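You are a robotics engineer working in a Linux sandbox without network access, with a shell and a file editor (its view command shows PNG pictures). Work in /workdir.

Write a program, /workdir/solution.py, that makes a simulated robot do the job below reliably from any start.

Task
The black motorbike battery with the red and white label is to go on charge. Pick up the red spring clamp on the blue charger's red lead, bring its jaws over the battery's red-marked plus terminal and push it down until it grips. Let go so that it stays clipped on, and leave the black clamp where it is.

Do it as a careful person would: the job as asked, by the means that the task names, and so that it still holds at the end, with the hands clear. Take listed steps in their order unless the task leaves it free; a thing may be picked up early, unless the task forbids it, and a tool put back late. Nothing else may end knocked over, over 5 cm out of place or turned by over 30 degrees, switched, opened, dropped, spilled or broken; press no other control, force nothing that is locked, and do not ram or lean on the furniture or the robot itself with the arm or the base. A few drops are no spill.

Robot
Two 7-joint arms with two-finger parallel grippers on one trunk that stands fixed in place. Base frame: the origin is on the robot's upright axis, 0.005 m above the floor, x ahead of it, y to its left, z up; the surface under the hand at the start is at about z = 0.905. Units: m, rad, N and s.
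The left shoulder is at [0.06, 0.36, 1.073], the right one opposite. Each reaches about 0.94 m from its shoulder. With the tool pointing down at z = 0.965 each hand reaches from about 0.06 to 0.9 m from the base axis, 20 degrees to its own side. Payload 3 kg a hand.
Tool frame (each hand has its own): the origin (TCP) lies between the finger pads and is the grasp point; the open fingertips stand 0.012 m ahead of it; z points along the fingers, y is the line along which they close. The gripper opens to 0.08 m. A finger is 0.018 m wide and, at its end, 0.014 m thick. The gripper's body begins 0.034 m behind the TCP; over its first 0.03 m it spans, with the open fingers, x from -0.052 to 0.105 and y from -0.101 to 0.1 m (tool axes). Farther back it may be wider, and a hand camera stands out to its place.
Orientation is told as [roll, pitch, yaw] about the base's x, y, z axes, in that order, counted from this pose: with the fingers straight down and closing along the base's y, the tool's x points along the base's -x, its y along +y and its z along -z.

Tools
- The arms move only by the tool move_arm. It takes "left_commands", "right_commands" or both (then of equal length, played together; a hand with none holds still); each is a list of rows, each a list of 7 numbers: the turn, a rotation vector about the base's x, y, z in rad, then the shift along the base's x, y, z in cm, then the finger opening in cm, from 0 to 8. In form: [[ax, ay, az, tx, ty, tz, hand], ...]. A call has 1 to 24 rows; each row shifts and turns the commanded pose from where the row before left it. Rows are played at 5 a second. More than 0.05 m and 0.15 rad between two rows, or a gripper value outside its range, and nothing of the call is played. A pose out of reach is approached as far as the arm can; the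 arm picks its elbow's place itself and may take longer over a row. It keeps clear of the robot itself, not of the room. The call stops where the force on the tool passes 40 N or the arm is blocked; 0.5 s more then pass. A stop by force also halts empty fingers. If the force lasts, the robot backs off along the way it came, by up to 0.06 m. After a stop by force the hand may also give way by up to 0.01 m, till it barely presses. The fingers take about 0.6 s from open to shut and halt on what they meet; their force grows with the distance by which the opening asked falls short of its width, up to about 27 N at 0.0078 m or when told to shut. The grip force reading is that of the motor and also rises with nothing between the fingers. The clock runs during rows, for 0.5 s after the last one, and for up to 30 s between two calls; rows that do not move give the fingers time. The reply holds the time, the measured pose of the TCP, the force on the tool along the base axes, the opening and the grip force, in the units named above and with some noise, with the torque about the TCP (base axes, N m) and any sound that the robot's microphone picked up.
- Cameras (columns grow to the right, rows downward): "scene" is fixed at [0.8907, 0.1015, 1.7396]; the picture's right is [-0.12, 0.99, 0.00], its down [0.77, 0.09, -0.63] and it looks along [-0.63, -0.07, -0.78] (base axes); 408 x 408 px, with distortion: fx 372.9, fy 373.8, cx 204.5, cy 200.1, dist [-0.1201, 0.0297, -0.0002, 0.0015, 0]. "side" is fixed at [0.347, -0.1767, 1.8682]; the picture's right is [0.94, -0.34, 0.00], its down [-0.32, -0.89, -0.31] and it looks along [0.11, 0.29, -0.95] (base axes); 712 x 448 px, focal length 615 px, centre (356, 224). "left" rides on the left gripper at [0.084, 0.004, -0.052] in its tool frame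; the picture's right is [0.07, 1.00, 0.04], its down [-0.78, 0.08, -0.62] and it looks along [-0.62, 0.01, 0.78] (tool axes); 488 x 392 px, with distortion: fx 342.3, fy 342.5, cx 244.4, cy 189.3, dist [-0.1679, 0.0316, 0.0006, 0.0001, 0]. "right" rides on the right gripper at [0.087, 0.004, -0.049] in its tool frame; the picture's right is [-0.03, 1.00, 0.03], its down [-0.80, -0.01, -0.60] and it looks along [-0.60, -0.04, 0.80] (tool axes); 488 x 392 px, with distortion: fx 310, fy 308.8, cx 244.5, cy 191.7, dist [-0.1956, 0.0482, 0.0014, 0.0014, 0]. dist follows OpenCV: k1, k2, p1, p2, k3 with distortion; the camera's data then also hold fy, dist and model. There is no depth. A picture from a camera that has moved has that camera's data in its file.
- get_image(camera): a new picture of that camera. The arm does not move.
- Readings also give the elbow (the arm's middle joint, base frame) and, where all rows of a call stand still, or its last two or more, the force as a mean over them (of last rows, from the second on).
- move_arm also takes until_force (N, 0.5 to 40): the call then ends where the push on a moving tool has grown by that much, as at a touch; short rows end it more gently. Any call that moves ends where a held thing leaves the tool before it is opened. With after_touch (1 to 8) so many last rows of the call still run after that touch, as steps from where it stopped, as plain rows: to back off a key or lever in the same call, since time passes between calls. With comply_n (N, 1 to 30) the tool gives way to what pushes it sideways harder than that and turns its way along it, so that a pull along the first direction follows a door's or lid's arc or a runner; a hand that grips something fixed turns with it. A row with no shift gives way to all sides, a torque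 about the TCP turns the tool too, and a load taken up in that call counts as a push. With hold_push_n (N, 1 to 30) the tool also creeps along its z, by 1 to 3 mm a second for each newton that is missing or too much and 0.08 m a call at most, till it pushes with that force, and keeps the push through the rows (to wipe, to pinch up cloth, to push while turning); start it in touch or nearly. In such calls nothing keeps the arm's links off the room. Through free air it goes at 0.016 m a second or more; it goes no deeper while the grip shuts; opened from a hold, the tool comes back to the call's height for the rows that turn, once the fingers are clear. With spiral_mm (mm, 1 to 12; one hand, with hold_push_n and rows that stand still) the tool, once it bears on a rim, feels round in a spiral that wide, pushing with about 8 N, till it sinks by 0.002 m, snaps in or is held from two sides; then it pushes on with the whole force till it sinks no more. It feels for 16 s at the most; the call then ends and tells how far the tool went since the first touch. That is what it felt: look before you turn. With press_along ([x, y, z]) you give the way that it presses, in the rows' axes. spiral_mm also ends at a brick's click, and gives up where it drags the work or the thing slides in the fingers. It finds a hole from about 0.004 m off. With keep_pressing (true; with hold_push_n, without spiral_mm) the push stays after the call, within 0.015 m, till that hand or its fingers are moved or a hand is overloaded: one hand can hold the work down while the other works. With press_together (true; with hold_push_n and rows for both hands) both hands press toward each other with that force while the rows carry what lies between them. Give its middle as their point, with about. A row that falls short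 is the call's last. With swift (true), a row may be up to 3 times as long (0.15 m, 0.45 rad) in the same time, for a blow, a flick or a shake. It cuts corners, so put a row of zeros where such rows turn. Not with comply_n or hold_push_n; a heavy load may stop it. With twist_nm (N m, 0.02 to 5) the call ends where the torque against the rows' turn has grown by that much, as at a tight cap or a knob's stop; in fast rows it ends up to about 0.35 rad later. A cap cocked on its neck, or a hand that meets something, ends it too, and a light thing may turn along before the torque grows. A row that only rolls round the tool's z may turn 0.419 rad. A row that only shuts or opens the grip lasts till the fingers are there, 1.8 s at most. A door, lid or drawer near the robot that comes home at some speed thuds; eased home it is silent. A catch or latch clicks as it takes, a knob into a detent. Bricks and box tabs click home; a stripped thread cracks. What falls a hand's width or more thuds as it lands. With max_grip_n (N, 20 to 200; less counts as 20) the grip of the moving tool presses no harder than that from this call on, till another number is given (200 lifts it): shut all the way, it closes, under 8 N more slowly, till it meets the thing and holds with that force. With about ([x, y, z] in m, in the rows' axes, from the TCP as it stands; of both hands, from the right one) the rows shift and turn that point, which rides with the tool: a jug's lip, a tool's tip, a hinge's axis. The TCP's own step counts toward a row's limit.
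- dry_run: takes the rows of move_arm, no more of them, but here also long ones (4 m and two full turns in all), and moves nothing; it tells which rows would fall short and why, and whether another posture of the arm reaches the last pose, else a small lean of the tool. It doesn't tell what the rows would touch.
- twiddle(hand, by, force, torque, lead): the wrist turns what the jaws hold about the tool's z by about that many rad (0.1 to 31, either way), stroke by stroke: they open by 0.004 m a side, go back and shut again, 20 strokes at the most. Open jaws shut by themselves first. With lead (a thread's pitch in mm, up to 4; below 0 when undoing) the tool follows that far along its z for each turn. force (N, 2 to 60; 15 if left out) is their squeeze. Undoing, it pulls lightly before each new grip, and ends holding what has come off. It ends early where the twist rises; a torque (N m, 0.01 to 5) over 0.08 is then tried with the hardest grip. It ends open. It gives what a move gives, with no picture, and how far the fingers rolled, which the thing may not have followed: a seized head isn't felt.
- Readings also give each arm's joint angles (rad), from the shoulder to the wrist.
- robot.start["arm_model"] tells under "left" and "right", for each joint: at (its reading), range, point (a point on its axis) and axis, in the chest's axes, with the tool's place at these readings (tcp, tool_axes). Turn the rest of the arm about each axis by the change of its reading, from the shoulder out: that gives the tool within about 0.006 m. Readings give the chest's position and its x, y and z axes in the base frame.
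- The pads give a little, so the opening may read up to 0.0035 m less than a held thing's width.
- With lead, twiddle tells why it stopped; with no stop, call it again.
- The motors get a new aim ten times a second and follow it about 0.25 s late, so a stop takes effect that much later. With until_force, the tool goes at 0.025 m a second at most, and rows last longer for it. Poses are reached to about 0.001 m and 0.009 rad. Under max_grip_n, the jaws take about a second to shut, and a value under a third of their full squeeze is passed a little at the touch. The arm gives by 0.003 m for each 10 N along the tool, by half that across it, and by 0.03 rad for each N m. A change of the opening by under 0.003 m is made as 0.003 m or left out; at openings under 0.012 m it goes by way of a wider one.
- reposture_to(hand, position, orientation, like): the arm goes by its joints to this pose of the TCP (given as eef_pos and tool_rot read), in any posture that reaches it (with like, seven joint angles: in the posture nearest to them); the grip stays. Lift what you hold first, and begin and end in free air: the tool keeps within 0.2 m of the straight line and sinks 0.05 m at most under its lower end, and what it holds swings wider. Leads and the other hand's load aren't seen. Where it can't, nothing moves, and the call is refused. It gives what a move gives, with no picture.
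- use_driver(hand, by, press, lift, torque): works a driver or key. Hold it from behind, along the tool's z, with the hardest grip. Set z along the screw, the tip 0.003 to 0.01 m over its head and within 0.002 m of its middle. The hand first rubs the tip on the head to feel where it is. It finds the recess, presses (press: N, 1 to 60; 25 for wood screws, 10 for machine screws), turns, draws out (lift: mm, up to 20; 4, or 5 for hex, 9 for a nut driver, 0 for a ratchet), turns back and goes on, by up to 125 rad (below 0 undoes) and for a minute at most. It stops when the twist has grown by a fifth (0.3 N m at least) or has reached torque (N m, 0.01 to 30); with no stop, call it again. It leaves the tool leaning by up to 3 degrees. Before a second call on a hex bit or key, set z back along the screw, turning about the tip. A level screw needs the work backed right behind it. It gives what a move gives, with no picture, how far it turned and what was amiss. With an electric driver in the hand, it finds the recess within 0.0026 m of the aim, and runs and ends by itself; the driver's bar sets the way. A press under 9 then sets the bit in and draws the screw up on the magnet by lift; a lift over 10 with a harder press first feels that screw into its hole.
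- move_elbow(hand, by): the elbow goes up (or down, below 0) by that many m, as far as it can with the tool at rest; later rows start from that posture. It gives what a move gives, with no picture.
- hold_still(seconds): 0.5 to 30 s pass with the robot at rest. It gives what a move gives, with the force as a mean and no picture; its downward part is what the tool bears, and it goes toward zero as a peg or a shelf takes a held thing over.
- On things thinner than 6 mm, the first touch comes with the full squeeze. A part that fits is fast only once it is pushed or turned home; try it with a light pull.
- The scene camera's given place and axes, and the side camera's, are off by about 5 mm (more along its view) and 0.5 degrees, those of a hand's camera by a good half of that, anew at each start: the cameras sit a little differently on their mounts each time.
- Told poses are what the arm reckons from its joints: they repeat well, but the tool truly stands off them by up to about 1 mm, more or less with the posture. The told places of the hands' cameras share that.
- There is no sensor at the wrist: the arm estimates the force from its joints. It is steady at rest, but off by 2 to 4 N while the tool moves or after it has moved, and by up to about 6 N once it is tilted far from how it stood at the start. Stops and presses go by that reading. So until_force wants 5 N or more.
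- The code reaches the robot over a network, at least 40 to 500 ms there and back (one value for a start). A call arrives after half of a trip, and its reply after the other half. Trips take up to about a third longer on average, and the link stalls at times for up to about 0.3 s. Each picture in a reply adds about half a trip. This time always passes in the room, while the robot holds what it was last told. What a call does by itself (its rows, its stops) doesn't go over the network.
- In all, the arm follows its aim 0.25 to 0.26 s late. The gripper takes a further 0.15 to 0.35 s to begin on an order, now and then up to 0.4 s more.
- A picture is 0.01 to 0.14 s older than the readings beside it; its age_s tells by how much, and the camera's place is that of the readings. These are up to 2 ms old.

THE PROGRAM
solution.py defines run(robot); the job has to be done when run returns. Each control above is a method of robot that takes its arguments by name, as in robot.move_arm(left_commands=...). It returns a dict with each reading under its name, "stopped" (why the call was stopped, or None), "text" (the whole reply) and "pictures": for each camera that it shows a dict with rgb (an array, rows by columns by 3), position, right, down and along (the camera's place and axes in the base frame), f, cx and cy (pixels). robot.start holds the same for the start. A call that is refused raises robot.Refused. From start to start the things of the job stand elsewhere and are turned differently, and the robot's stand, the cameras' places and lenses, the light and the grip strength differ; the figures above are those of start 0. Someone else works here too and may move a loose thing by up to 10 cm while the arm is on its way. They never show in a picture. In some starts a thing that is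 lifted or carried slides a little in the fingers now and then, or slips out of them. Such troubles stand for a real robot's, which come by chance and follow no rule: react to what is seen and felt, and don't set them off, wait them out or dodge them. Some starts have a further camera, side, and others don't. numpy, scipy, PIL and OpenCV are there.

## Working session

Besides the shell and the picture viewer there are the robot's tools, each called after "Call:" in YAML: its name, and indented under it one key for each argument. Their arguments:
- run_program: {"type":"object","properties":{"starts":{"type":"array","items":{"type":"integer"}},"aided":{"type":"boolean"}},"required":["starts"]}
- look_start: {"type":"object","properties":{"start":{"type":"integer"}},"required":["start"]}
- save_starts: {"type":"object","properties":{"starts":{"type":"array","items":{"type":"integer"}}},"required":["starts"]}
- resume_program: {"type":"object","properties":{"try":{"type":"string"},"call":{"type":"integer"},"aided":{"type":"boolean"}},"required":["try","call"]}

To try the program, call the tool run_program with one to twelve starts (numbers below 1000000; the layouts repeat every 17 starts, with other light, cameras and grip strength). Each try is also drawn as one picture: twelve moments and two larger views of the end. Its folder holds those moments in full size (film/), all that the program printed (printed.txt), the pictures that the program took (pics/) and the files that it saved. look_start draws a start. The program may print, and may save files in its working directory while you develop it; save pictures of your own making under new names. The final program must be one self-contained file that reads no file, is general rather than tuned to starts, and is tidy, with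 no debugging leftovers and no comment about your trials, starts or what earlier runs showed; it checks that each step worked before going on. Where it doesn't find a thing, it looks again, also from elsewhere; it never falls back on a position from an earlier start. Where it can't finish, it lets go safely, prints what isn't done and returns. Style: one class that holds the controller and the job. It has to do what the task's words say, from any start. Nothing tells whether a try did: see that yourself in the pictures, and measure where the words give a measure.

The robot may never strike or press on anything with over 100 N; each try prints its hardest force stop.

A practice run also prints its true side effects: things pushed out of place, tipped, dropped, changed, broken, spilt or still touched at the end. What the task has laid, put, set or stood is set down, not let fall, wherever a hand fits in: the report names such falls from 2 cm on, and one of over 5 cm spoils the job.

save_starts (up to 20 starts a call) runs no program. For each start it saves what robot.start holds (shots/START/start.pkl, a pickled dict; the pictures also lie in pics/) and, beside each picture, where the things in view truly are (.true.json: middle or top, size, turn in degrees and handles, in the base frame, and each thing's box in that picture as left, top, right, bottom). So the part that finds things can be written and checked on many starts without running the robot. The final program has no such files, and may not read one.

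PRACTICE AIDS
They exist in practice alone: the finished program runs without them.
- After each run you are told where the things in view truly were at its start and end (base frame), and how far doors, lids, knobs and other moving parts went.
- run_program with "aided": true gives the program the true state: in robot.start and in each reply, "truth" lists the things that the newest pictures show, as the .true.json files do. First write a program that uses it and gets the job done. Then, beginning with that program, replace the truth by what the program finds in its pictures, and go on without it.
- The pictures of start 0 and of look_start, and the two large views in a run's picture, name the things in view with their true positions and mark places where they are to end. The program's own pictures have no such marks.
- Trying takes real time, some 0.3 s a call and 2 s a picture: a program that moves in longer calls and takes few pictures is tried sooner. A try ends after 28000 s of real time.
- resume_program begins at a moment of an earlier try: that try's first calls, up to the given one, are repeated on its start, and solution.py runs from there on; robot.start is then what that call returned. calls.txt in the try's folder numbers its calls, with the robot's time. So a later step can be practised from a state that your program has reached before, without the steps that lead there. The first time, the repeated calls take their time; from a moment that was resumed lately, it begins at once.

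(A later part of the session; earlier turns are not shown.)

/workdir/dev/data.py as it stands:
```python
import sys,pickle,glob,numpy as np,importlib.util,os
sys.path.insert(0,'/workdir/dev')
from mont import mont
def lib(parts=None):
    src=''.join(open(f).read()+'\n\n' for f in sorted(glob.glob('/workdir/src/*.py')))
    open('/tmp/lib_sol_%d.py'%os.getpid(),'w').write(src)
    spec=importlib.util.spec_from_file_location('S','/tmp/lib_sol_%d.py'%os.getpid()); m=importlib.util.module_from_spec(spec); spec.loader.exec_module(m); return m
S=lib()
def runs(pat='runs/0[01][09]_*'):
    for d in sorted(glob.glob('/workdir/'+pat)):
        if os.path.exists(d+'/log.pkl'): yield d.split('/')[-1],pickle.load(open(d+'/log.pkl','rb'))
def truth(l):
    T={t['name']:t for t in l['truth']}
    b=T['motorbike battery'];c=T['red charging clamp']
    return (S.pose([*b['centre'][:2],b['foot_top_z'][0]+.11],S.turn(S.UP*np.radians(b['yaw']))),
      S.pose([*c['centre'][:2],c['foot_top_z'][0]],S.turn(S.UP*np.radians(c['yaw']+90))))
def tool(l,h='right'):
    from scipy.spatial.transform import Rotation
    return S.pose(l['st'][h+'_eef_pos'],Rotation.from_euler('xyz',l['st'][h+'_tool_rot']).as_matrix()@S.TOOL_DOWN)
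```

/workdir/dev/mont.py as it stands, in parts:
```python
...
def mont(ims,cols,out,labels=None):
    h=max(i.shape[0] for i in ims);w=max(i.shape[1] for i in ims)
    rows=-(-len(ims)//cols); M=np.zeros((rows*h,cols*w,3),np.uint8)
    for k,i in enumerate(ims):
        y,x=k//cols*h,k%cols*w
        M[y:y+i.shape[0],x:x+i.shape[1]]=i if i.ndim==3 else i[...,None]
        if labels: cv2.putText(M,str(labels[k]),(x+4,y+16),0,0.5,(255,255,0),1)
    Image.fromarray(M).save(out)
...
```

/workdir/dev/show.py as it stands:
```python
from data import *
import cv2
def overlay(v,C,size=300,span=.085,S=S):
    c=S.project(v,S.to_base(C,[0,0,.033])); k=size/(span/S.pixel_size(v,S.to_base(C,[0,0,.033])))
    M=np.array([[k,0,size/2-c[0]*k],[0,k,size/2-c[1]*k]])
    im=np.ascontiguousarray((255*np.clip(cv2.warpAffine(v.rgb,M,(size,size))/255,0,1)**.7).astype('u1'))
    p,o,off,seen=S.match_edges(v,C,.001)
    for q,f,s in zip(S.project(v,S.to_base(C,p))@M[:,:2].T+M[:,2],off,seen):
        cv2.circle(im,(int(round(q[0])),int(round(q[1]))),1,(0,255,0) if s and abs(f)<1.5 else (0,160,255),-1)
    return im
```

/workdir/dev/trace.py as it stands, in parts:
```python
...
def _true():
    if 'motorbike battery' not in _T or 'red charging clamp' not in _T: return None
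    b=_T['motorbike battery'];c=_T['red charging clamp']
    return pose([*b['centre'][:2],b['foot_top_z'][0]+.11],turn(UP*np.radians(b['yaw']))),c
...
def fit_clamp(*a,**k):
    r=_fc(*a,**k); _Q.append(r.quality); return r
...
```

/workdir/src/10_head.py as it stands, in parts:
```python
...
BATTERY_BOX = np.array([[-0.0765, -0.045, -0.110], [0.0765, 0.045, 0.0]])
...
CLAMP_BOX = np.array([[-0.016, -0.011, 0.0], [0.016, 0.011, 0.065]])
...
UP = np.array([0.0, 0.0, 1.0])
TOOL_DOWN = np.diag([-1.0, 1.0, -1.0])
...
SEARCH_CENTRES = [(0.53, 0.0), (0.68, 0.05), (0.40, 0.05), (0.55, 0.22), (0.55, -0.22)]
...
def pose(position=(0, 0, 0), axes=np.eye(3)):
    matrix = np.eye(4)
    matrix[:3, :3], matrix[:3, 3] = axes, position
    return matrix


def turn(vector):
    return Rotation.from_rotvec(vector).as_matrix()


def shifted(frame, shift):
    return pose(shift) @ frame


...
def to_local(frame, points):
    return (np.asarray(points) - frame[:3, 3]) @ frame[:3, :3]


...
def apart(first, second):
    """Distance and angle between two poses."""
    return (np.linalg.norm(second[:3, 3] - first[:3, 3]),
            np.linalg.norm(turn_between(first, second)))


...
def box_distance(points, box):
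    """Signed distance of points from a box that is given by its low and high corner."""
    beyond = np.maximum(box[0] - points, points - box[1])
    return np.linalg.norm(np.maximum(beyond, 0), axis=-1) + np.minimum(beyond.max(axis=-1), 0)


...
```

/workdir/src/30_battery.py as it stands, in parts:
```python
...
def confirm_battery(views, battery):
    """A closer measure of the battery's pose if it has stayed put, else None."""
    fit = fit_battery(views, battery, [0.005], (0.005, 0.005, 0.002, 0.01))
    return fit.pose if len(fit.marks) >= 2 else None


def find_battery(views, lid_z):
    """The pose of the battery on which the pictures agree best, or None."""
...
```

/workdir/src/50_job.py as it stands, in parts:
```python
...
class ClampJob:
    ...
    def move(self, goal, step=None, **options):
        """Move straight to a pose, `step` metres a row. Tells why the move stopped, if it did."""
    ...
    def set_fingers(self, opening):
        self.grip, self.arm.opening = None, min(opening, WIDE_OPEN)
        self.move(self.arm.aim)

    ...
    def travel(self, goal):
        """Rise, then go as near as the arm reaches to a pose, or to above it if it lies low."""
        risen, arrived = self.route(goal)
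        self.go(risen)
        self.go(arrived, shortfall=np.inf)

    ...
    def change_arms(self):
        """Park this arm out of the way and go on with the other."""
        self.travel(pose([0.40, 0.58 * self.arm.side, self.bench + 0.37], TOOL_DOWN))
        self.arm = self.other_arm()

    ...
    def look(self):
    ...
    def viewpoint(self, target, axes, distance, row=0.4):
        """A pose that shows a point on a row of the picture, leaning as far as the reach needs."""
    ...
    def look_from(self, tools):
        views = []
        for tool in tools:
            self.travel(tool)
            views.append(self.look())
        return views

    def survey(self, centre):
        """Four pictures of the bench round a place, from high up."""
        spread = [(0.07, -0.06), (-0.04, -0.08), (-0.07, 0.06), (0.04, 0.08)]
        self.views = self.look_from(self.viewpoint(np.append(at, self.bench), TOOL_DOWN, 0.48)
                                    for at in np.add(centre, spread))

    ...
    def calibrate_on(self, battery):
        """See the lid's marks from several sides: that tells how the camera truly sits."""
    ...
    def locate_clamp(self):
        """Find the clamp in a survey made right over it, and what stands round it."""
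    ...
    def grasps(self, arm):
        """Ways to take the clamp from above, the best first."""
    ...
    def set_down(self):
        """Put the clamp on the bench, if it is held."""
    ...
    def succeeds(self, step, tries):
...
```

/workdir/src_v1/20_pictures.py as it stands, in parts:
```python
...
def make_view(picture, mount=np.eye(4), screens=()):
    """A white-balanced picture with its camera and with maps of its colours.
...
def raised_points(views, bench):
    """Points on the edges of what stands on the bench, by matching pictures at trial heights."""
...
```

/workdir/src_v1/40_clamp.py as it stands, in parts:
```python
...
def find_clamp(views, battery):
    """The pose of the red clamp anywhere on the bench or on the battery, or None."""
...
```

Call:
run_program:
  starts: [2,8,10,13]
  aided: true

```text
start 2: the program ran to its end; ended at 477 s after 306 calls; force stops 0; side effects: clamp red was dropped, not set down; picture: runs/017_start2/film.png
truly, at the start (base frame, m): motorbike battery middle [0.371, -0.05, 0.967], turned -114.0 degrees; battery pack middle [0.575, -0.312, 0.934], turned -101.0 degrees; battery pack middle [0.578, -0.221, 0.934], turned -100.0 degrees; red charging clamp middle [0.598, -0.128, 0.937], turned -97.0 degrees; black charging clamp middle [0.629, 0.14, 0.937], turned -96.0 degrees; tail light bulb middle [0.576, 0.212, 0.928], turned -96.0 degrees; tester switch middle [0.778, -0.274, 0.975], turned to -0.0 degrees (shut 0.0, open 50.0); fuse middle [0.61, 0.182, 0.907], turned -86.0 degrees; tool pack charger middle [0.667, -0.503, 0.936], turned -96.0 degrees; battery charger switch middle [0.804, -0.121, 0.998], turned to -0.0 degrees (shut 0.0, open 50.0)
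truly, at the end (base frame, m): motorbike battery middle [0.37, -0.05, 0.967], turned -114.0 degrees; red charging clamp middle [0.348, -0.1, 1.062], turned -73.0 degrees; battery pack middle [0.577, -0.222, 0.934], turned -100.0 degrees; red charging lead middle [0.614, -0.111, 0.947]; sooty spark plug middle [0.613, 0.449, 0.953], turned -96.0 degrees; new spark plug middle [0.609, 0.409, 0.953], turned -96.0 degrees; battery pack middle [0.575, -0.312, 0.934], turned -101.0 degrees; used spark plug middle [0.604, 0.37, 0.953], turned -96.0 degrees
truly, parts that move: tester switch turns from 0 (shut) to 50 (open) degrees: -0 at the start, -0 to -0 on the way, -0 at the end; battery charger switch turns from 0 (shut) to 50 (open) degrees: -0 at the start, -0 to -0 on the way, -0 at the end; charger voltage dial turns from 0 (shut) to 60 (open) degrees: 0 at the start, 0 to 0 on the way, 0 at the end; spanner drawer slides from 0 (shut) to 416 (open) mm: 0 at the start, 0 to 0 on the way, 0 at the end; socket drawer slides from 0 (shut) to 416 (open) mm: 0 at the start, 0 to 0 on the way, 0 at the end; spark test button slides from 0 (shut) to 5 (open) mm: -0 at the start, -0 to -0 on the way, -0 at the end
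Setback: the clamp slipped out of the fingers
DROP 0 share 0.3
Setback: the clamp slipped out of the fingers
RESULT 0 True
DROP 1 share 0.3
RESULT 1 True
DROP 2 share 1.0
RESULT 2 True

start 8: the program ran to its end; ended at 317 s after 248 calls; force stops 0; side effects: clamp red was dropped, not set down; picture: runs/017_start8/film.png
truly, at the start (base frame, m): motorbike battery middle [0.499, 0.114, 0.964], turned -99.0 degrees; tail light bulb middle [0.557, 0.238, 0.925], turned -116.0 degrees; used spark plug middle [0.575, 0.415, 0.95], turned -84.0 degrees; battery pack middle [0.673, -0.168, 0.931], turned -88.0 degrees; black charging clamp middle [0.647, 0.196, 0.934], turned -84.0 degrees; battery pack middle [0.672, -0.258, 0.931], turned -78.0 degrees; new spark plug middle [0.571, 0.455, 0.95], turned -84.0 degrees; spark test button middle [0.661, 0.379, 0.938], slid to -0.0 (shut 0.0, open 0.005); fuse middle [0.595, 0.212, 0.904], turned -106.0 degrees; red charging clamp middle [0.673, -0.072, 0.934], turned -84.0 degrees; spark plug stand middle [0.573, 0.435, 0.921], turned -84.0 degrees; sooty spark plug middle [0.567, 0.495, 0.95], turned -84.0 degrees; plug blast button middle [0.649, 0.508, 0.942], slid to -0.0 (shut 0.0, open 0.005)
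truly, at the end (base frame, m): motorbike battery middle [0.5, 0.113, 0.964], turned -99.0 degrees; red charging clamp middle [0.491, 0.059, 1.059], turned -85.0 degrees; tail light bulb middle [0.557, 0.238, 0.925], turned -116.0 degrees; black charging clamp middle [0.647, 0.196, 0.934], turned -84.0 degrees; red charging lead middle [0.73, 0.016, 0.946]; fuse middle [0.595, 0.212, 0.904], turned -106.0 degrees; sooty spark plug middle [0.567, 0.495, 0.95], turned -84.0 degrees; battery pack middle [0.673, -0.168, 0.931], turned -88.0 degrees; new spark plug middle [0.571, 0.455, 0.95], turned -84.0 degrees; socket middle [0.37, 0.757, 0.917], turned -84.0 degrees; used spark plug middle [0.575, 0.415, 0.95], turned -84.0 degrees; plug blast button middle [0.649, 0.508, 0.942], slid to -0.0 (shut 0.0, open 0.005); spark plug stand middle [0.573, 0.435, 0.921], turned -84.0 degrees; soldering iron middle [0.606, 0.809, 0.941], turned -84.0 degrees; battery pack middle [0.672, -0.258, 0.931], turned -78.0 degrees
truly, parts that move: spark test button slides from 0 (shut) to 5 (open) mm: -0 at the start, -0 to -0 on the way, -0 at the end; plug blast button slides from 0 (shut) to 5 (open) mm: -0 at the start, -0 to -0 on the way, -0 at the end; socket drawer slides from 0 (shut) to 416 (open) mm: 0 at the start, 0 to 0 on the way, 0 at the end; charger voltage dial turns from 0 (shut) to 60 (open) degrees: 0 at the start, 0 to 0 on the way, 0 at the end; battery charger switch turns from 0 (shut) to 50 (open) degrees: -0 at the start, -0 to -0 on the way, -0 at the end; tester switch turns from 0 (shut) to 50 (open) degrees: -0 at the start, -0 to -0 on the way, -0 at the end; spanner drawer slides from 0 (shut) to 416 (open) mm: 0 at the start, 0 to 0 on the way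, 0 at the end
DROP 0 share 0.3
RESULT 0 True
DROP 1 share 0.0
RESULT 1 True
DROP 2 share 0.0
RESULT 2 True

start 10: the program ran to its end; ended at 362 s after 245 calls; force stops 0; side effects: clamp red was dropped, not set down; picture: runs/017_start10/film.png
truly, at the start (base frame, m): motorbike battery middle [0.414, 0.134, 0.97], turned -40.0 degrees; battery pack middle [0.639, -0.159, 0.937], turned -91.0 degrees; red charging clamp middle [0.644, -0.063, 0.941], turned -87.0 degrees; battery pack middle [0.633, -0.249, 0.937], turned -81.0 degrees; used spark plug middle [0.57, 0.429, 0.957], turned -87.0 degrees; tail light bulb middle [0.577, 0.254, 0.932], turned -76.0 degrees; new spark plug middle [0.568, 0.469, 0.957], turned -87.0 degrees; spark test button middle [0.654, 0.388, 0.944], slid to -0.0 (shut 0.0, open 0.005); spark plug stand middle [0.569, 0.449, 0.927], turned -87.0 degrees; sooty spark plug middle [0.566, 0.509, 0.957], turned -87.0 degrees; black charging clamp middle [0.631, 0.206, 0.941], turned -87.0 degrees; fuse middle [0.627, 0.304, 0.911], turned -68.0 degrees; plug blast button middle [0.648, 0.518, 0.948], slid to -0.0 (shut 0.0, open 0.005); tester switch middle [0.845, -0.179, 0.979], turned to -0.0 degrees (shut 0.0, open 50.0); battery charger switch middle [0.846, -0.024, 1.001], turned to -0.0 degrees (shut 0.0, open 50.0)
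truly, at the end (base frame, m): motorbike battery middle [0.414, 0.134, 0.97], turned -41.0 degrees; red charging clamp middle [0.456, 0.098, 1.065], turned -163.0 degrees; tail light bulb middle [0.577, 0.254, 0.932], turned -76.0 degrees; sooty spark plug middle [0.566, 0.509, 0.957], turned -87.0 degrees; black charging clamp middle [0.633, 0.207, 0.941], turned -90.0 degrees; red charging lead middle [0.686, -0.016, 0.946]; new spark plug middle [0.568, 0.469, 0.957], turned -87.0 degrees; used spark plug middle [0.57, 0.429, 0.957], turned -87.0 degrees; battery pack middle [0.639, -0.159, 0.937], turned -91.0 degrees; spark plug stand middle [0.569, 0.449, 0.927], turned -87.0 degrees; plug blast button middle [0.648, 0.518, 0.948], slid to -0.0 (shut 0.0, open 0.005); fuse middle [0.627, 0.304, 0.911], turned -68.0 degrees
truly, parts that move: spark test button slides from 0 (shut) to 5 (open) mm: -0 at the start, -0 to -0 on the way, -0 at the end; plug blast button slides from 0 (shut) to 5 (open) mm: -0 at the start, -0 to -0 on the way, -0 at the end; tester switch turns from 0 (shut) to 50 (open) degrees: -0 at the start, -0 to -0 on the way, -0 at the end; battery charger switch turns from 0 (shut) to 50 (open) degrees: -0 at the start, -0 to -0 on the way, -0 at the end; socket drawer slides from 0 (shut) to 416 (open) mm: 0 at the start, 0 to 0 on the way, 0 at the end; charger voltage dial turns from 0 (shut) to 60 (open) degrees: 0 at the start, 0 to 0 on the way, 0 at the end; spanner drawer slides from 0 (shut) to 416 (open) mm: 0 at the start, 0 to 0 on the way, 0 at the end
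DROP 0 share 0.6
RESULT 0 True
DROP 1 share 0.6
RESULT 1 True
DROP 2 share 1.0
RESULT 2 True

start 13: the program ran to its end; ended at 636 s after 408 calls; force stops 0; side effects: clamp red was dropped, not set down; picture: runs/017_start13/film.png
truly, at the start (base frame, m): motorbike battery middle [0.442, -0.002, 0.971], turned 118.0 degrees; battery pack middle [0.598, -0.257, 0.938], turned -89.0 degrees; tail light bulb middle [0.585, 0.274, 0.932], turned -89.0 degrees; battery pack middle [0.639, -0.156, 0.938], turned -93.0 degrees; black charging clamp middle [0.645, 0.209, 0.941], turned -89.0 degrees; fuse middle [0.579, 0.22, 0.911], turned -45.0 degrees; red charging clamp middle [0.648, -0.061, 0.941], turned -90.0 degrees; used spark plug middle [0.593, 0.434, 0.957], turned -89.0 degrees; tool pack charger middle [0.761, -0.424, 0.94], turned -89.0 degrees; spark test button middle [0.676, 0.39, 0.945], slid to -0.0 (shut 0.0, open 0.005); tester switch middle [0.844, -0.184, 0.979], turned to -0.0 degrees (shut 0.0, open 50.0); new spark plug middle [0.593, 0.474, 0.957], turned -89.0 degrees; spark plug stand middle [0.593, 0.454, 0.928], turned -89.0 degrees; bit case middle [0.494, -0.703, 1.051], turned -89.0 degrees; spanner drawer middle [0.473, -0.277, 0.774], slid to 0.0 (shut 0.0, open 0.416); sooty spark plug middle [0.592, 0.514, 0.957], turned -89.0 degrees
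truly, at the end (base frame, m): motorbike battery middle [0.442, -0.002, 0.971], turned 118.0 degrees; sooty spark plug middle [0.592, 0.514, 0.957], turned -89.0 degrees; new spark plug middle [0.593, 0.474, 0.957], turned -89.0 degrees; used spark plug middle [0.593, 0.434, 0.957], turned -89.0 degrees; red charging clamp middle [0.522, 0.037, 0.941], turned -126.0 degrees; spark plug stand middle [0.593, 0.454, 0.928], turned -89.0 degrees; plug blast button middle [0.675, 0.52, 0.949], slid to -0.0 (shut 0.0, open 0.005)
truly, parts that move: spark test button slides from 0 (shut) to 5 (open) mm: -0 at the start, -0 to -0 on the way, -0 at the end; tester switch turns from 0 (shut) to 50 (open) degrees: -0 at the start, -0 to -0 on the way, -0 at the end; spanner drawer slides from 0 (shut) to 416 (open) mm: 0 at the start, 0 to 0 on the way, 0 at the end; plug blast button slides from 0 (shut) to 5 (open) mm: -0 at the start, -0 to -0 on the way, -0 at the end; battery charger switch turns from 0 (shut) to 50 (open) degrees: -0 at the start, -0 to -0 on the way, -0 at the end; charger voltage dial turns from 0 (shut) to 60 (open) degrees: 0 at the start, 0 to 0 on the way, 0 at the end; socket drawer slides from 0 (shut) to 416 (open) mm: 0 at the start, 0 to 0 on the way, 0 at the end
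DROP 0 share 1.0
RESULT 0 True
DROP 1 share 1.0
Setback: the red clamp was not found
Setback: the red clamp was not found
Setback: the red clamp was not found
Setback: the red clamp was not found
Setback: the red clamp was not found
Setback: the red clamp was not found
RESULT 1 False
```

```bash
cd /workdir && cat > dev/brief.sh <<'P'
#!/bin/bash
for d in "$@"; do echo "== $d"; grep -E "locate_clamp|grasps.*right|plan_|Setback|DROP|RESULT|heard (s|p|t)|Trace|Error|change_arms|clipped|Not done" $d/out.txt | sed 's/ |.*|.*//; s/(right hand).*|//; s/([0-9.]*s) //; s/ y \[[^]]*\] q [0-9.]*//' | uniq | cut -c1-150; done
P
chmod +x dev/brief.sh; dev/brief.sh runs/017_start{2,8,10,13} | grep -vE "plan_press|heard (snap|pop)|change_arms"
```

```text
== runs/017_start2
t=39.1 locate_clamp [ 599.14 -128.8   936.73] z [-0.01  0.    1.  ] err [ 1.14 -0.8  -0.27] tilt 0
t=39.1 grasps right 0.1 w32 h45 p0.00 yaw1.5
Setback: the clamp slipped out of the fingers
t=86.8 locate_clamp [ 597.95 -130.31  936.03] z [-0.01  0.    1.  ] err [ 0.95 -1.31 -0.97] tilt 0
t=86.8 grasps right 0.1 w32 h45 p0.00 yaw1.5
   t=115.1 STOP None | heard thud None
DROP 0 share 0.3
t=138.8 locate_clamp [490.64 -94.58 934.93] z [-0.01  0.01  1.  ] err [ 0.64 -1.58 -2.07] tilt 0
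t=138.8 grasps right 0.8 w22 h45 p0.00 yaw2.9
Setback: the clamp slipped out of the fingers
t=188.5 locate_clamp [495.23 -95.35 934.97] z [-0.    0.01  1.  ] err [ 0.23 -1.35 -2.03] tilt 0
t=188.5 grasps right 0.8 w22 h45 p0.00 yaw2.8
RESULT 0 True
t=258.4 locate_clamp [ 347.9  -101.36 1061.02] z [0.   0.01 1.  ] err [-0.1  -1.36 -0.98] tilt 0
t=258.4 grasps right 0.0 w32 h45 p0.00 yaw1.3
   t=285.5 STOP None | heard thud None
DROP 1 share 0.3
t=308.8 locate_clamp [ 456.4  -134.4   935.73] z [0.01 0.01 1.  ] err [-0.6  -2.4  -1.27] tilt 0
t=308.8 grasps right 1.7 w22 h45 p-0.30 yaw3.1
RESULT 1 True
t=380.7 locate_clamp [ 347.96 -101.5  1060.94] z [0.01 0.01 1.  ] err [-0.04 -1.5  -1.06] tilt 0
t=380.7 grasps right 0.0 w32 h45 p0.00 yaw1.5
DROP 2 share 1.0
t=432.3 locate_clamp [ 510.37 -176.18  936.71] z [0.01 0.02 1.  ] err [-0.63 -2.18 -0.29] tilt 0
t=432.3 grasps right 3.4 w32 h54 p0.50 yaw1.9
RESULT 2 True
== runs/017_start8
t=37.1 locate_clamp [673.12 -71.83 931.  ] z [0. 0. 1.] err [ 0.12  0.17 -3.  ] tilt 0
t=37.1 grasps right 0.1 w32 h45 p0.00 yaw1.7
   t=60.0 STOP None | heard thud None
DROP 0 share 0.3
t=77.8 locate_clamp [ 568.02 -108.32  931.59] z [ 0. -0.  1.] err [-0.98  0.68 -2.41] tilt 0
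t=77.8 grasps right 0.1 w32 h45 p0.00 yaw1.7
RESULT 0 True
t=138.5 locate_clamp [ 490.26   60.01 1056.31] z [ 0.01 -0.01  1.  ] err [-0.74  1.01 -2.69] tilt 0
t=138.5 grasps right 0.6 w32 h45 p-0.30 yaw1.7
   t=163.0 STOP None | heard thud None
DROP 1 share 0.0
t=180.8 locate_clamp [ 581.01 -121.86  931.32] z [0.01 0.   1.  ] err [ 0.01  0.14 -2.68] tilt 0
t=180.8 grasps right 0.7 w22 h45 p0.00 yaw0.2
RESULT 1 True
t=234.7 locate_clamp [ 490.69   59.97 1054.79] z [ 0.01 -0.01  1.  ] err [-0.31  0.97 -4.21] tilt 0
t=234.7 grasps right 0.0 w32 h45 p0.00 yaw1.7
DROP 2 share 0.0
t=279.5 locate_clamp [613.49 -96.58 929.01] z [ 0.01 -0.    1.  ] err [ 1.49  0.42 -4.99] tilt 0
t=279.5 grasps right 0.1 w32 h45 p0.00 yaw1.6
RESULT 2 True
== runs/017_start10
t=41.3 locate_clamp [644.24 -65.   941.04] z [-0.01  0.01  1.  ] err [ 0.24 -2.    0.04] tilt 0
t=41.3 grasps right 0.1 w32 h45 p0.00 yaw1.6
   t=70.1 STOP None | heard thud None
DROP 0 share 0.6
t=91.0 locate_clamp [475.9    8.86 940.25] z [-0.01  0.    1.  ] err [ 0.9  -1.14 -0.75] tilt 0
t=91.0 grasps right 1.3 w32 h45 p-0.50 yaw1.3
RESULT 0 True
t=153.1 locate_clamp [ 456.4    97.36 1065.54] z [0. 0. 1.] err [ 0.4  -0.64  0.54] tilt 0
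t=153.1 grasps right 0.1 w32 h45 p0.00 yaw1.3
   t=177.9 STOP None | heard thud None
DROP 1 share 0.6
t=198.2 locate_clamp [451.48 -24.7  940.93] z [-0.  0.  1.] err [ 0.48 -1.7  -0.07] tilt 0
t=198.2 grasps right 0.3 w32 h45 p-0.15 yaw1.4
RESULT 1 True
t=261.2 locate_clamp [ 456.63   97.13 1065.33] z [0. 0. 1.] err [ 0.63 -0.87  0.33] tilt 0
t=261.2 grasps right 0.4 w32 h45 p0.15 yaw1.4
   t=287.9 STOP None | heard thud None
DROP 2 share 1.0
t=309.8 locate_clamp [594.16 182.13 940.83] z [-0.01  0.01  1.  ] err [ 0.16 -0.87 -0.17] tilt 0
t=309.8 grasps right 1.2 w32 h45 p0.30 yaw3.4
RESULT 2 True
== runs/017_start13
t=44.2 locate_clamp [647.4  -60.74 941.54] z [0.01 0.01 1.  ] err [-0.6   0.26  0.54] tilt 0
t=44.2 grasps right 0.1 w32 h45 p0.00 yaw1.6
   t=75.0 STOP None | heard thud None
DROP 0 share 1.0
t=98.8 locate_clamp [616.16  20.38 941.4 ] z [0. 0. 1.] err [-0.84 -0.62  0.4 ] tilt 0
t=98.8 grasps right 0.6 w32 h45 p0.00 yaw1.0
RESULT 0 True
t=162.0 locate_clamp [ 415.25   46.11 1066.14] z [0.01 0.   1.  ] err [-0.75 -0.89  0.14] tilt 0
t=162.0 grasps right 0.5 w32 h45 p0.00 yaw4.1
DROP 1 share 1.0
Setback: the red clamp was not found
RESULT 1 False
```

```bash
cd /workdir && cat > dev/ed.py <<'P'
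def sub(p,old,new):
    p='/workdir/src/'+p; s=open(p).read(); assert s.count(old)==1,(p,old,s.count(old)); open(p,'w').write(s.replace(old,new))
def between(p,a,b,new):
    p='/workdir/src/'+p; s=open(p).read(); i=s.index(a); j=s.index(b,i) if b else len(s); open(p,'w').write(s[:i]+new+s[j:])
H,P,B,C,J='10_head.py','20_pictures.py','30_battery.py','40_clamp.py','50_job.py'
P
cd dev && python3 - <<'P'
from ed import *
between(J,"    def survey(","    def calibrate_on",'''    def survey(self, centre, axes):
        """Four pictures of the bench round a place, from high up."""
        spread = [(0.07, -0.06), (-0.04, -0.08), (-0.07, 0.06), (0.04, 0.08)]
        self.views = self.look_from(self.viewpoint(np.append(at, self.bench), axes, 0.48)
                                    for at in np.add(centre, spread))

    def searches(self, *hints):
        """Centres and tool axes of surveys, the likeliest first; some look behind the battery."""
        searches = [(hint[:2, 3], TOOL_DOWN) for hint in hints if hint is not None][:1]
        if self.battery is not None:
            camera_down = turn([0, -0.7, 0]) @ turn(UP * -2.7 * self.arm.side) @ TOOL_DOWN
            searches.append((self.battery[:2, 3] + (0.05, 0), camera_down))
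        return searches + [(centre, TOOL_DOWN) for centre in SEARCH_CENTRES]

    def locate_battery(self):
        for centre, axes in self.searches(self.battery):
            self.survey(centre, axes)
            battery = self.battery
            if battery is None or confirm_battery(self.views, battery) is None:
                battery = find_battery(self.views, self.bench - BATTERY_BOX[0, 2])
            if battery is not None and not self.arm.calibrated:
                battery = self.calibrate_on(battery)
            if battery is not None:
                self.battery, self.bench = battery, battery[2, 3] + BATTERY_BOX[0, 2]
                for view in self.views:
                    view.frame = view.told @ self.arm.mount
                    view.screens = [screen for screen in view.screens if screen[0] != "battery"]
                    view.screens.append(("battery", battery, BATTERY_BOX))
                return
        raise RuntimeError("the battery was not found")

''')
between(J,"    def locate_clamp(","    def follow_clamp",'''    def locate_clamp(self):
        """Find the clamp in a survey made right over it, and what stands round it."""
        for centre, axes in self.searches(find_clamp(self.views, self.battery), self.clamp):
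            self.survey(centre, axes)
            clamp = find_clamp(self.views, self.battery)
            if clamp is not None and np.linalg.norm(clamp[:2, 3] - centre) > 0.07:
                self.survey(clamp[:2, 3], axes)
                clamp = find_clamp(self.views, self.battery)
            if clamp is not None:
                points = raised_points(self.views, self.bench)
                other = ((box_distance(to_local(clamp, points), CLAMP_BOX) > 0.02)
                         & (box_distance(to_local(self.battery, points), BATTERY_BOX) > 0.02))
                self.clamp, self.clutter = clamp, points[other]
                self.home = clamp[:3, 3] if self.home is None else self.home
                return
        raise RuntimeError("the red clamp was not found")

''')
P
cd /workdir; cat > dev/topple.py <<'P'

def _main(job):
    job.change_arms()
    job.locate_battery(); job.locate_clamp()
    job.survey(*job.searches()[0]); c=find_clamp(job.views,job.battery); print('STEEP',None if c is None else apart(c,job.clamp))
    for k,way in enumerate(([0,1,0],[-1,0,0])):
        way=np.array(way,float)
        if k:
            job.locate_battery(); job.locate_clamp(); job.succeeds(job.pick_up,1); job.set_down(); job.locate_battery(); job.locate_clamp()
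        job.arm.opening=0.001
        T=pose(job.clamp[:3,3]+UP*.066-way*.04,TOOL_DOWN)
        job.travel(T); job.move(T); job.move(shifted(T,way*.065-UP*.004),.01); job.move(shifted(T,way*.09-UP*.022),.01); job.look(); print('pushed',_true()[1])
        job.travel(job.arm.aim); job.set_fingers(.044); job.look(); print('TOPPLE',_true()[1]); job.tried=[]
        ok=False
        for _ in range(2):
            ok=job.succeeds(job.attempt,3)
            if ok: break
            job.succeeds(job.set_down,2)
        print('RESULT',k,ok)
        if not ok: return
P
dev/build.sh dev/trace.py dev/topple.py
```

```text
1139 lines
```

Call:
run_program:
  starts: [13,16]
  aided: true

```text
start 13: the program ran to its end; ended at 445 s after 257 calls; force stops 0; side effects: clamp red tipped; picture: runs/018_start13/film.png
truly, at the start (base frame, m): motorbike battery middle [0.442, -0.002, 0.971], turned 118.0 degrees; battery pack middle [0.598, -0.257, 0.938], turned -89.0 degrees; tail light bulb middle [0.585, 0.274, 0.932], turned -89.0 degrees; battery pack middle [0.639, -0.156, 0.938], turned -93.0 degrees; black charging clamp middle [0.645, 0.209, 0.941], turned -89.0 degrees; fuse middle [0.579, 0.22, 0.911], turned -45.0 degrees; red charging clamp middle [0.648, -0.061, 0.941], turned -90.0 degrees; used spark plug middle [0.593, 0.434, 0.957], turned -89.0 degrees; tool pack charger middle [0.761, -0.424, 0.94], turned -89.0 degrees; spark test button middle [0.676, 0.39, 0.945], slid to -0.0 (shut 0.0, open 0.005); tester switch middle [0.844, -0.184, 0.979], turned to -0.0 degrees (shut 0.0, open 50.0); new spark plug middle [0.593, 0.474, 0.957], turned -89.0 degrees; spark plug stand middle [0.593, 0.454, 0.928], turned -89.0 degrees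; bit case middle [0.494, -0.703, 1.051], turned -89.0 degrees; spanner drawer middle [0.473, -0.277, 0.774], slid to 0.0 (shut 0.0, open 0.416); sooty spark plug middle [0.592, 0.514, 0.957], turned -89.0 degrees
truly, at the end (base frame, m): motorbike battery middle [0.441, -0.002, 0.971], turned 118.0 degrees; red charging clamp middle [0.584, -0.035, 0.928], turned -137.0 degrees; battery pack middle [0.639, -0.156, 0.938], turned -93.0 degrees; red charging lead middle [0.762, -0.035, 0.919]; battery pack middle [0.598, -0.257, 0.938], turned -89.0 degrees; black charging clamp middle [0.645, 0.209, 0.941], turned -89.0 degrees; battery charger switch middle [0.851, -0.029, 1.002], turned to -0.0 degrees (shut 0.0, open 50.0); fuse middle [0.579, 0.22, 0.911], turned -45.0 degrees; charger voltage dial middle [0.851, 0.046, 0.969], turned to 0.0 degrees (shut 0.0, open 60.0); tester switch middle [0.844, -0.184, 0.979], turned to -0.0 degrees (shut 0.0, open 50.0); tail light bulb middle [0.585, 0.274, 0.932], turned -89.0 degrees; black charging lead middle [0.796, 0.179, 0.913]; battery charger middle [0.917, 0.057, 1.006], turned -89.0 degrees; sooty spark plug middle [0.592, 0.514, 0.957], turned -89.0 degrees; new spark plug middle [0.593, 0.474, 0.957], turned -89.0 degrees; used spark plug middle [0.593, 0.434, 0.957], turned -89.0 degrees
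truly, parts that move: spark test button slides from 0 (shut) to 5 (open) mm: -0 at the start, -0 to -0 on the way, -0 at the end; tester switch turns from 0 (shut) to 50 (open) degrees: -0 at the start, -0 to -0 on the way, -0 at the end; spanner drawer slides from 0 (shut) to 416 (open) mm: 0 at the start, 0 to 0 on the way, 0 at the end; plug blast button slides from 0 (shut) to 5 (open) mm: -0 at the start, -0 to -0 on the way, -0 at the end; battery charger switch turns from 0 (shut) to 50 (open) degrees: -0 at the start, -0 to -0 on the way, -0 at the end; charger voltage dial turns from 0 (shut) to 60 (open) degrees: 0 at the start, 0 to 0 on the way, 0 at the end; socket drawer slides from 0 (shut) to 416 (open) mm: 0 at the start, 0 to 0 on the way, 0 at the end
', 'centre': [0.584, -0.035, 0.928], 'size': [0.022, 0.032, 0.065], 'yaw': -137.0, 'tilt': 90, 'foot_top_z': [0.909, 0.947]}
TOPPLE {'name': 'red charging clamp', 'centre': [0.584, -0.035, 0.928], 'size': [0.022, 0.032, 0.065], 'yaw': -137.0, 'tilt': 90, 'foot_top_z': [0.909, 0.947]}
Setback: the clamp is no longer where it was seen
Setback: the clamp is no longer where it was seen
Setback: the clamp is no longer where it was seen
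Setback: the clamp is no longer where it was seen
Setback: the clamp is no longer where it was seen
Setback: the clamp is no longer where it was seen
RESULT 1 False

start 16: the program ran to its end; ended at 271 s after 198 calls; force stops 0; side effects: none; picture: runs/018_start16/film.png
truly, at the start (base frame, m): motorbike battery middle [0.533, 0.16, 0.972], turned -97.0 degrees; battery pack middle [0.625, -0.145, 0.939], turned -93.0 degrees; red charging clamp middle [0.634, -0.049, 0.942], turned -89.0 degrees; battery pack middle [0.633, -0.238, 0.939], turned -88.0 degrees; used spark plug middle [0.577, 0.445, 0.958], turned -89.0 degrees; tail light bulb middle [0.581, 0.276, 0.933], turned -80.0 degrees; new spark plug middle [0.576, 0.485, 0.958], turned -89.0 degrees; spark test button middle [0.66, 0.401, 0.946], slid to -0.0 (shut 0.0, open 0.005); spark plug stand middle [0.577, 0.465, 0.929], turned -89.0 degrees; sooty spark plug middle [0.576, 0.525, 0.958], turned -89.0 degrees; black charging clamp middle [0.63, 0.221, 0.942], turned -89.0 degrees; fuse middle [0.614, 0.318, 0.912], turned -71.0 degrees; battery charger switch middle [0.837, -0.016, 1.003], turned to -0.0 degrees (shut 0.0, open 50.0); tester switch middle [0.831, -0.172, 0.98], turned to -0.0 degrees (shut 0.0, open 50.0); red charging lead middle [0.784, -0.034, 0.914]; plug blast button middle [0.658, 0.531, 0.95], slid to -0.0 (shut 0.0, open 0.005)
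truly, at the end (base frame, m): motorbike battery middle [0.533, 0.16, 0.972], turned -98.0 degrees; red charging clamp middle [0.526, 0.105, 1.067], turned -103.0 degrees; black charging clamp middle [0.63, 0.221, 0.942], turned -89.0 degrees; red charging lead middle [0.729, 0.036, 0.953]; tail light bulb middle [0.581, 0.276, 0.933], turned -80.0 degrees; battery pack middle [0.625, -0.145, 0.939], turned -93.0 degrees; sooty spark plug middle [0.576, 0.525, 0.958], turned -89.0 degrees; new spark plug middle [0.576, 0.485, 0.958], turned -89.0 degrees; used spark plug middle [0.577, 0.445, 0.958], turned -89.0 degrees; fuse middle [0.614, 0.318, 0.912], turned -71.0 degrees; spark plug stand middle [0.577, 0.465, 0.929], turned -89.0 degrees; battery charger switch middle [0.837, -0.016, 1.003], turned to -0.0 degrees (shut 0.0, open 50.0); socket middle [0.402, 0.802, 0.925], turned -89.0 degrees; plug blast button middle [0.658, 0.531, 0.95], slid to -0.0 (shut 0.0, open 0.005); charger voltage dial middle [0.836, 0.059, 0.97], turned to 0.0 degrees (shut 0.0, open 60.0); battery pack middle [0.633, -0.238, 0.939], turned -88.0 degrees
truly, parts that move: spark test button slides from 0 (shut) to 5 (open) mm: -0 at the start, -0 to -0 on the way, -0 at the end; battery charger switch turns from 0 (shut) to 50 (open) degrees: -0 at the start, -0 to -0 on the way, -0 at the end; tester switch turns from 0 (shut) to 50 (open) degrees: -0 at the start, -0 to -0 on the way, -0 at the end; plug blast button slides from 0 (shut) to 5 (open) mm: -0 at the start, -0 to -0 on the way, -0 at the end; charger voltage dial turns from 0 (shut) to 60 (open) degrees: 0 at the start, 0 to 0 on the way, 0 at the end; spanner drawer slides from 0 (shut) to 416 (open) mm: 0 at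 the start, 0 to 0 on the way, 0 at the end
002, 0.925], 'size': [0.022, 0.032, 0.065], 'yaw': -171.0, 'tilt': 90, 'foot_top_z': [0.91, 0.941]}
TOPPLE {'name': 'red charging clamp', 'centre': [0.63, -0.047, 0.942], 'size': [0.022, 0.032, 0.065], 'yaw': -88.0, 'tilt': 0, 'foot_top_z': [0.91, 0.975]}
RESULT 0 True
pushed {'name': 'red charging clamp', 'centre': [0.424, -0.048, 0.942], 'size': [0.022, 0.032, 0.065], 'yaw': -103.0, 'tilt': 0, 'foot_top_z': [0.91, 0.975]}
TOPPLE {'name': 'red charging clamp', 'centre': [0.446, -0.049, 0.942], 'size': [0.022, 0.032, 0.065], 'yaw': -103.0, 'tilt': 0, 'foot_top_z': [0.91, 0.975]}
RESULT 1 True
```

```bash
cd /workdir && grep -hE "STEEP|TOPPLE|pushed" runs/018*/out.txt | cut -c1-220; dev/brief.sh runs/018*
```

```text
STEEP (np.float64(0.002473059360657975), np.float64(0.020564274327643402))
pushed {'name': 'red charging clamp', 'centre': [0.635, -0.014, 0.924], 'size': [0.022, 0.032, 0.065], 'yaw': -173.0, 'tilt': 90, 'foot_top_z': [0.909, 0.94]}
TOPPLE {'name': 'red charging clamp', 'centre': [0.643, -0.065, 0.941], 'size': [0.022, 0.032, 0.065], 'yaw': -85.0, 'tilt': 0, 'foot_top_z': [0.909, 0.974]}
pushed {'name': 'red charging clamp', 'centre': [0.584, -0.035, 0.928], 'size': [0.022, 0.032, 0.065], 'yaw': -137.0, 'tilt': 90, 'foot_top_z': [0.909, 0.947]}
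TOPPLE {'name': 'red charging clamp', 'centre': [0.584, -0.035, 0.928], 'size': [0.022, 0.032, 0.065], 'yaw': -137.0, 'tilt': 90, 'foot_top_z': [0.909, 0.947]}
STEEP (np.float64(0.002565089923697487), np.float64(0.014156732872186238))
pushed {'name': 'red charging clamp', 'centre': [0.619, -0.002, 0.925], 'size': [0.022, 0.032, 0.065], 'yaw': -171.0, 'tilt': 90, 'foot_top_z': [0.91, 0.941]}
TOPPLE {'name': 'red charging clamp', 'centre': [0.63, -0.047, 0.942], 'size': [0.022, 0.032, 0.065], 'yaw': -88.0, 'tilt': 0, 'foot_top_z': [0.91, 0.975]}
pushed {'name': 'red charging clamp', 'centre': [0.424, -0.048, 0.942], 'size': [0.022, 0.032, 0.065], 'yaw': -103.0, 'tilt': 0, 'foot_top_z': [0.91, 0.975]}
TOPPLE {'name': 'red charging clamp', 'centre': [0.446, -0.049, 0.942], 'size': [0.022, 0.032, 0.065], 'yaw': -103.0, 'tilt': 0, 'foot_top_z': [0.91, 0.975]}
== runs/018_start13
t=2.9 change_arms 
t=43.7 locate_clamp [647.66 -60.56 941.15] z [0.01 0.01 1.  ] err [-0.34  0.44  0.15] tilt 0
t=99.8 locate_clamp [642.07 -65.44 941.56] z [0.01 0.01 1.  ] err [-0.93 -0.44  0.56] tilt 0
t=99.8 grasps right 0.1 w32 h45 p0.00 yaw1.6
t=125.2 plan_press yaw 1.64 lean [-0. -0.  0.] stretch 0.502
   t=138.8 STOP stopped in row 6  heard snap 20.0
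RESULT 0 True
t=166.3 locate_clamp [ 415.56   46.23 1066.23] z [0.01 0.01 1.  ] err [-0.44 -0.77  0.23] tilt 0
t=166.3 grasps right 0.6 w32 h45 p0.30 yaw1.6
   t=188.1 STOP None | heard pop None
t=189.3 plan_rest [ 647.4  -130.77  958.1 ] clamp z [-0.   -0.01  1.  ] yaw -0.41
t=226.3 locate_clamp [622.41 -69.37 942.68] z [-0.06 -0.    1.  ] err [-0.59 -0.37 -0.32] tilt 4
t=264.6 locate_clamp [583.74 -34.14 928.24] z [-0.64  0.76 -0.03] err [-0.26  0.86  0.24] tilt 90
t=264.6 grasps right 39.8 w32 h45 p-0.80 yaw2.2
Setback: the clamp is no longer where it was seen
t=298.3 locate_clamp [583.32 -34.1  928.44] z [-0.64  0.77 -0.05] err [-0.68  0.9   0.44] tilt 90
t=298.3 grasps right 39.8 w32 h45 p-0.80 yaw2.2
Setback: the clamp is no longer where it was seen
t=331.5 locate_clamp [583.53 -34.33 928.15] z [-0.65  0.76 -0.03] err [-0.47  0.67  0.15] tilt 90
t=331.5 grasps right 39.8 w32 h45 p-0.80 yaw2.2
Setback: the clamp is no longer where it was seen
t=364.5 locate_clamp [583.53 -34.21 927.95] z [-0.64  0.76 -0.04] err [-0.47  0.79 -0.05] tilt 90
t=364.5 grasps right 39.8 w32 h45 p-0.80 yaw2.2
Setback: the clamp is no longer where it was seen
t=400.4 locate_clamp [583.23 -34.33 928.74] z [-0.64  0.76 -0.03] err [-0.77  0.67  0.74] tilt 90
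t=400.4 grasps right 39.8 w32 h45 p-0.80 yaw2.2
Setback: the clamp is no longer where it was seen
t=433.9 locate_clamp [583.17 -34.6  928.91] z [-0.65  0.76 -0.03] err [-0.83  0.4   0.91] tilt 90
t=433.9 grasps right 39.8 w32 h45 p-0.80 yaw2.2
Setback: the clamp is no longer where it was seen
RESULT 1 False
== runs/018_start16
t=2.7 change_arms 
t=39.1 locate_clamp [635.36 -49.31 942.78] z [0.01 0.   1.  ] err [ 1.36 -0.31  0.78] tilt 0
t=85.5 locate_clamp [631.73 -47.05 941.42] z [0.01 0.01 1.  ] err [ 1.73 -0.05 -0.58] tilt 0
t=85.5 grasps right 0.1 w32 h45 p0.00 yaw1.6
t=105.8 plan_press yaw 1.59 lean [-0. -0.  0.] stretch 0.612
   t=123.1 STOP stopped in row 7  heard snap 20.0
RESULT 0 True
t=144.2 locate_clamp [ 527.    105.42 1067.06] z [ 0.01 -0.    1.  ] err [1.   0.42 0.06] tilt 0
t=144.2 grasps right 0.6 w32 h45 p-0.30 yaw1.6
   t=163.3 STOP None | heard pop None
t=164.2 plan_rest [495.18 -49.47 960.59] clamp z [ 0. -0.  1.] yaw 0.62
t=196.9 locate_clamp [500.43 -46.17 941.53] z [0.01 0.01 1.  ] err [ 1.43 -0.17 -0.47] tilt 0
t=228.7 locate_clamp [447.42 -48.65 941.76] z [ 0.01 -0.    1.  ] err [ 1.42  0.35 -0.24] tilt 0
t=228.7 grasps right 0.0 w32 h45 p0.00 yaw1.3
t=249.7 plan_press yaw 1.33 lean [-0. -0.  0.] stretch 0.612
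   t=266.9 STOP stopped in row 7  heard snap 20.0
RESULT 1 True
```

```bash
cd /workdir && cat > dev/t10.py <<'P'
from show import *
n,L=next(runs('runs/018_start13'))
idx=[i for i,l in enumerate(L) if l['tag']=='follow_clamp' and l['st']['time_s']>260][:2]
ims=[]
for i in [idx[0]-4,idx[0]-2]+idx:
    l=L[i]; C=L[idx[0]]['clamp']; v=S.make_view(l['pic'],l['mount'],l['screens']); f=S.fit_clamp([v],C); print(i,l['st']['time_s'],f.quality,f.hidden,S.apart(f.pose,C))
    ims+=[l['pic']['rgb'],overlay(v,C,392)]
mont(ims,4,'dev/z.png')
P
python3 dev/t10.py
```

```text
61 258.7 0.8995633187772926 False (np.float64(0.003601308157497315), np.float64(0.015939772486636906))
63 262.7 0.8896551724137931 False (np.float64(0.004791247553398354), np.float64(0.022619687096580916))
65 275.4 0.46502057613168724 False (np.float64(0.004854434465258854), np.float64(0.09773769539328028))
74 308.7 0.4156378600823045 False (np.float64(0.004875682279290831), np.float64(0.07449181491825067))
```

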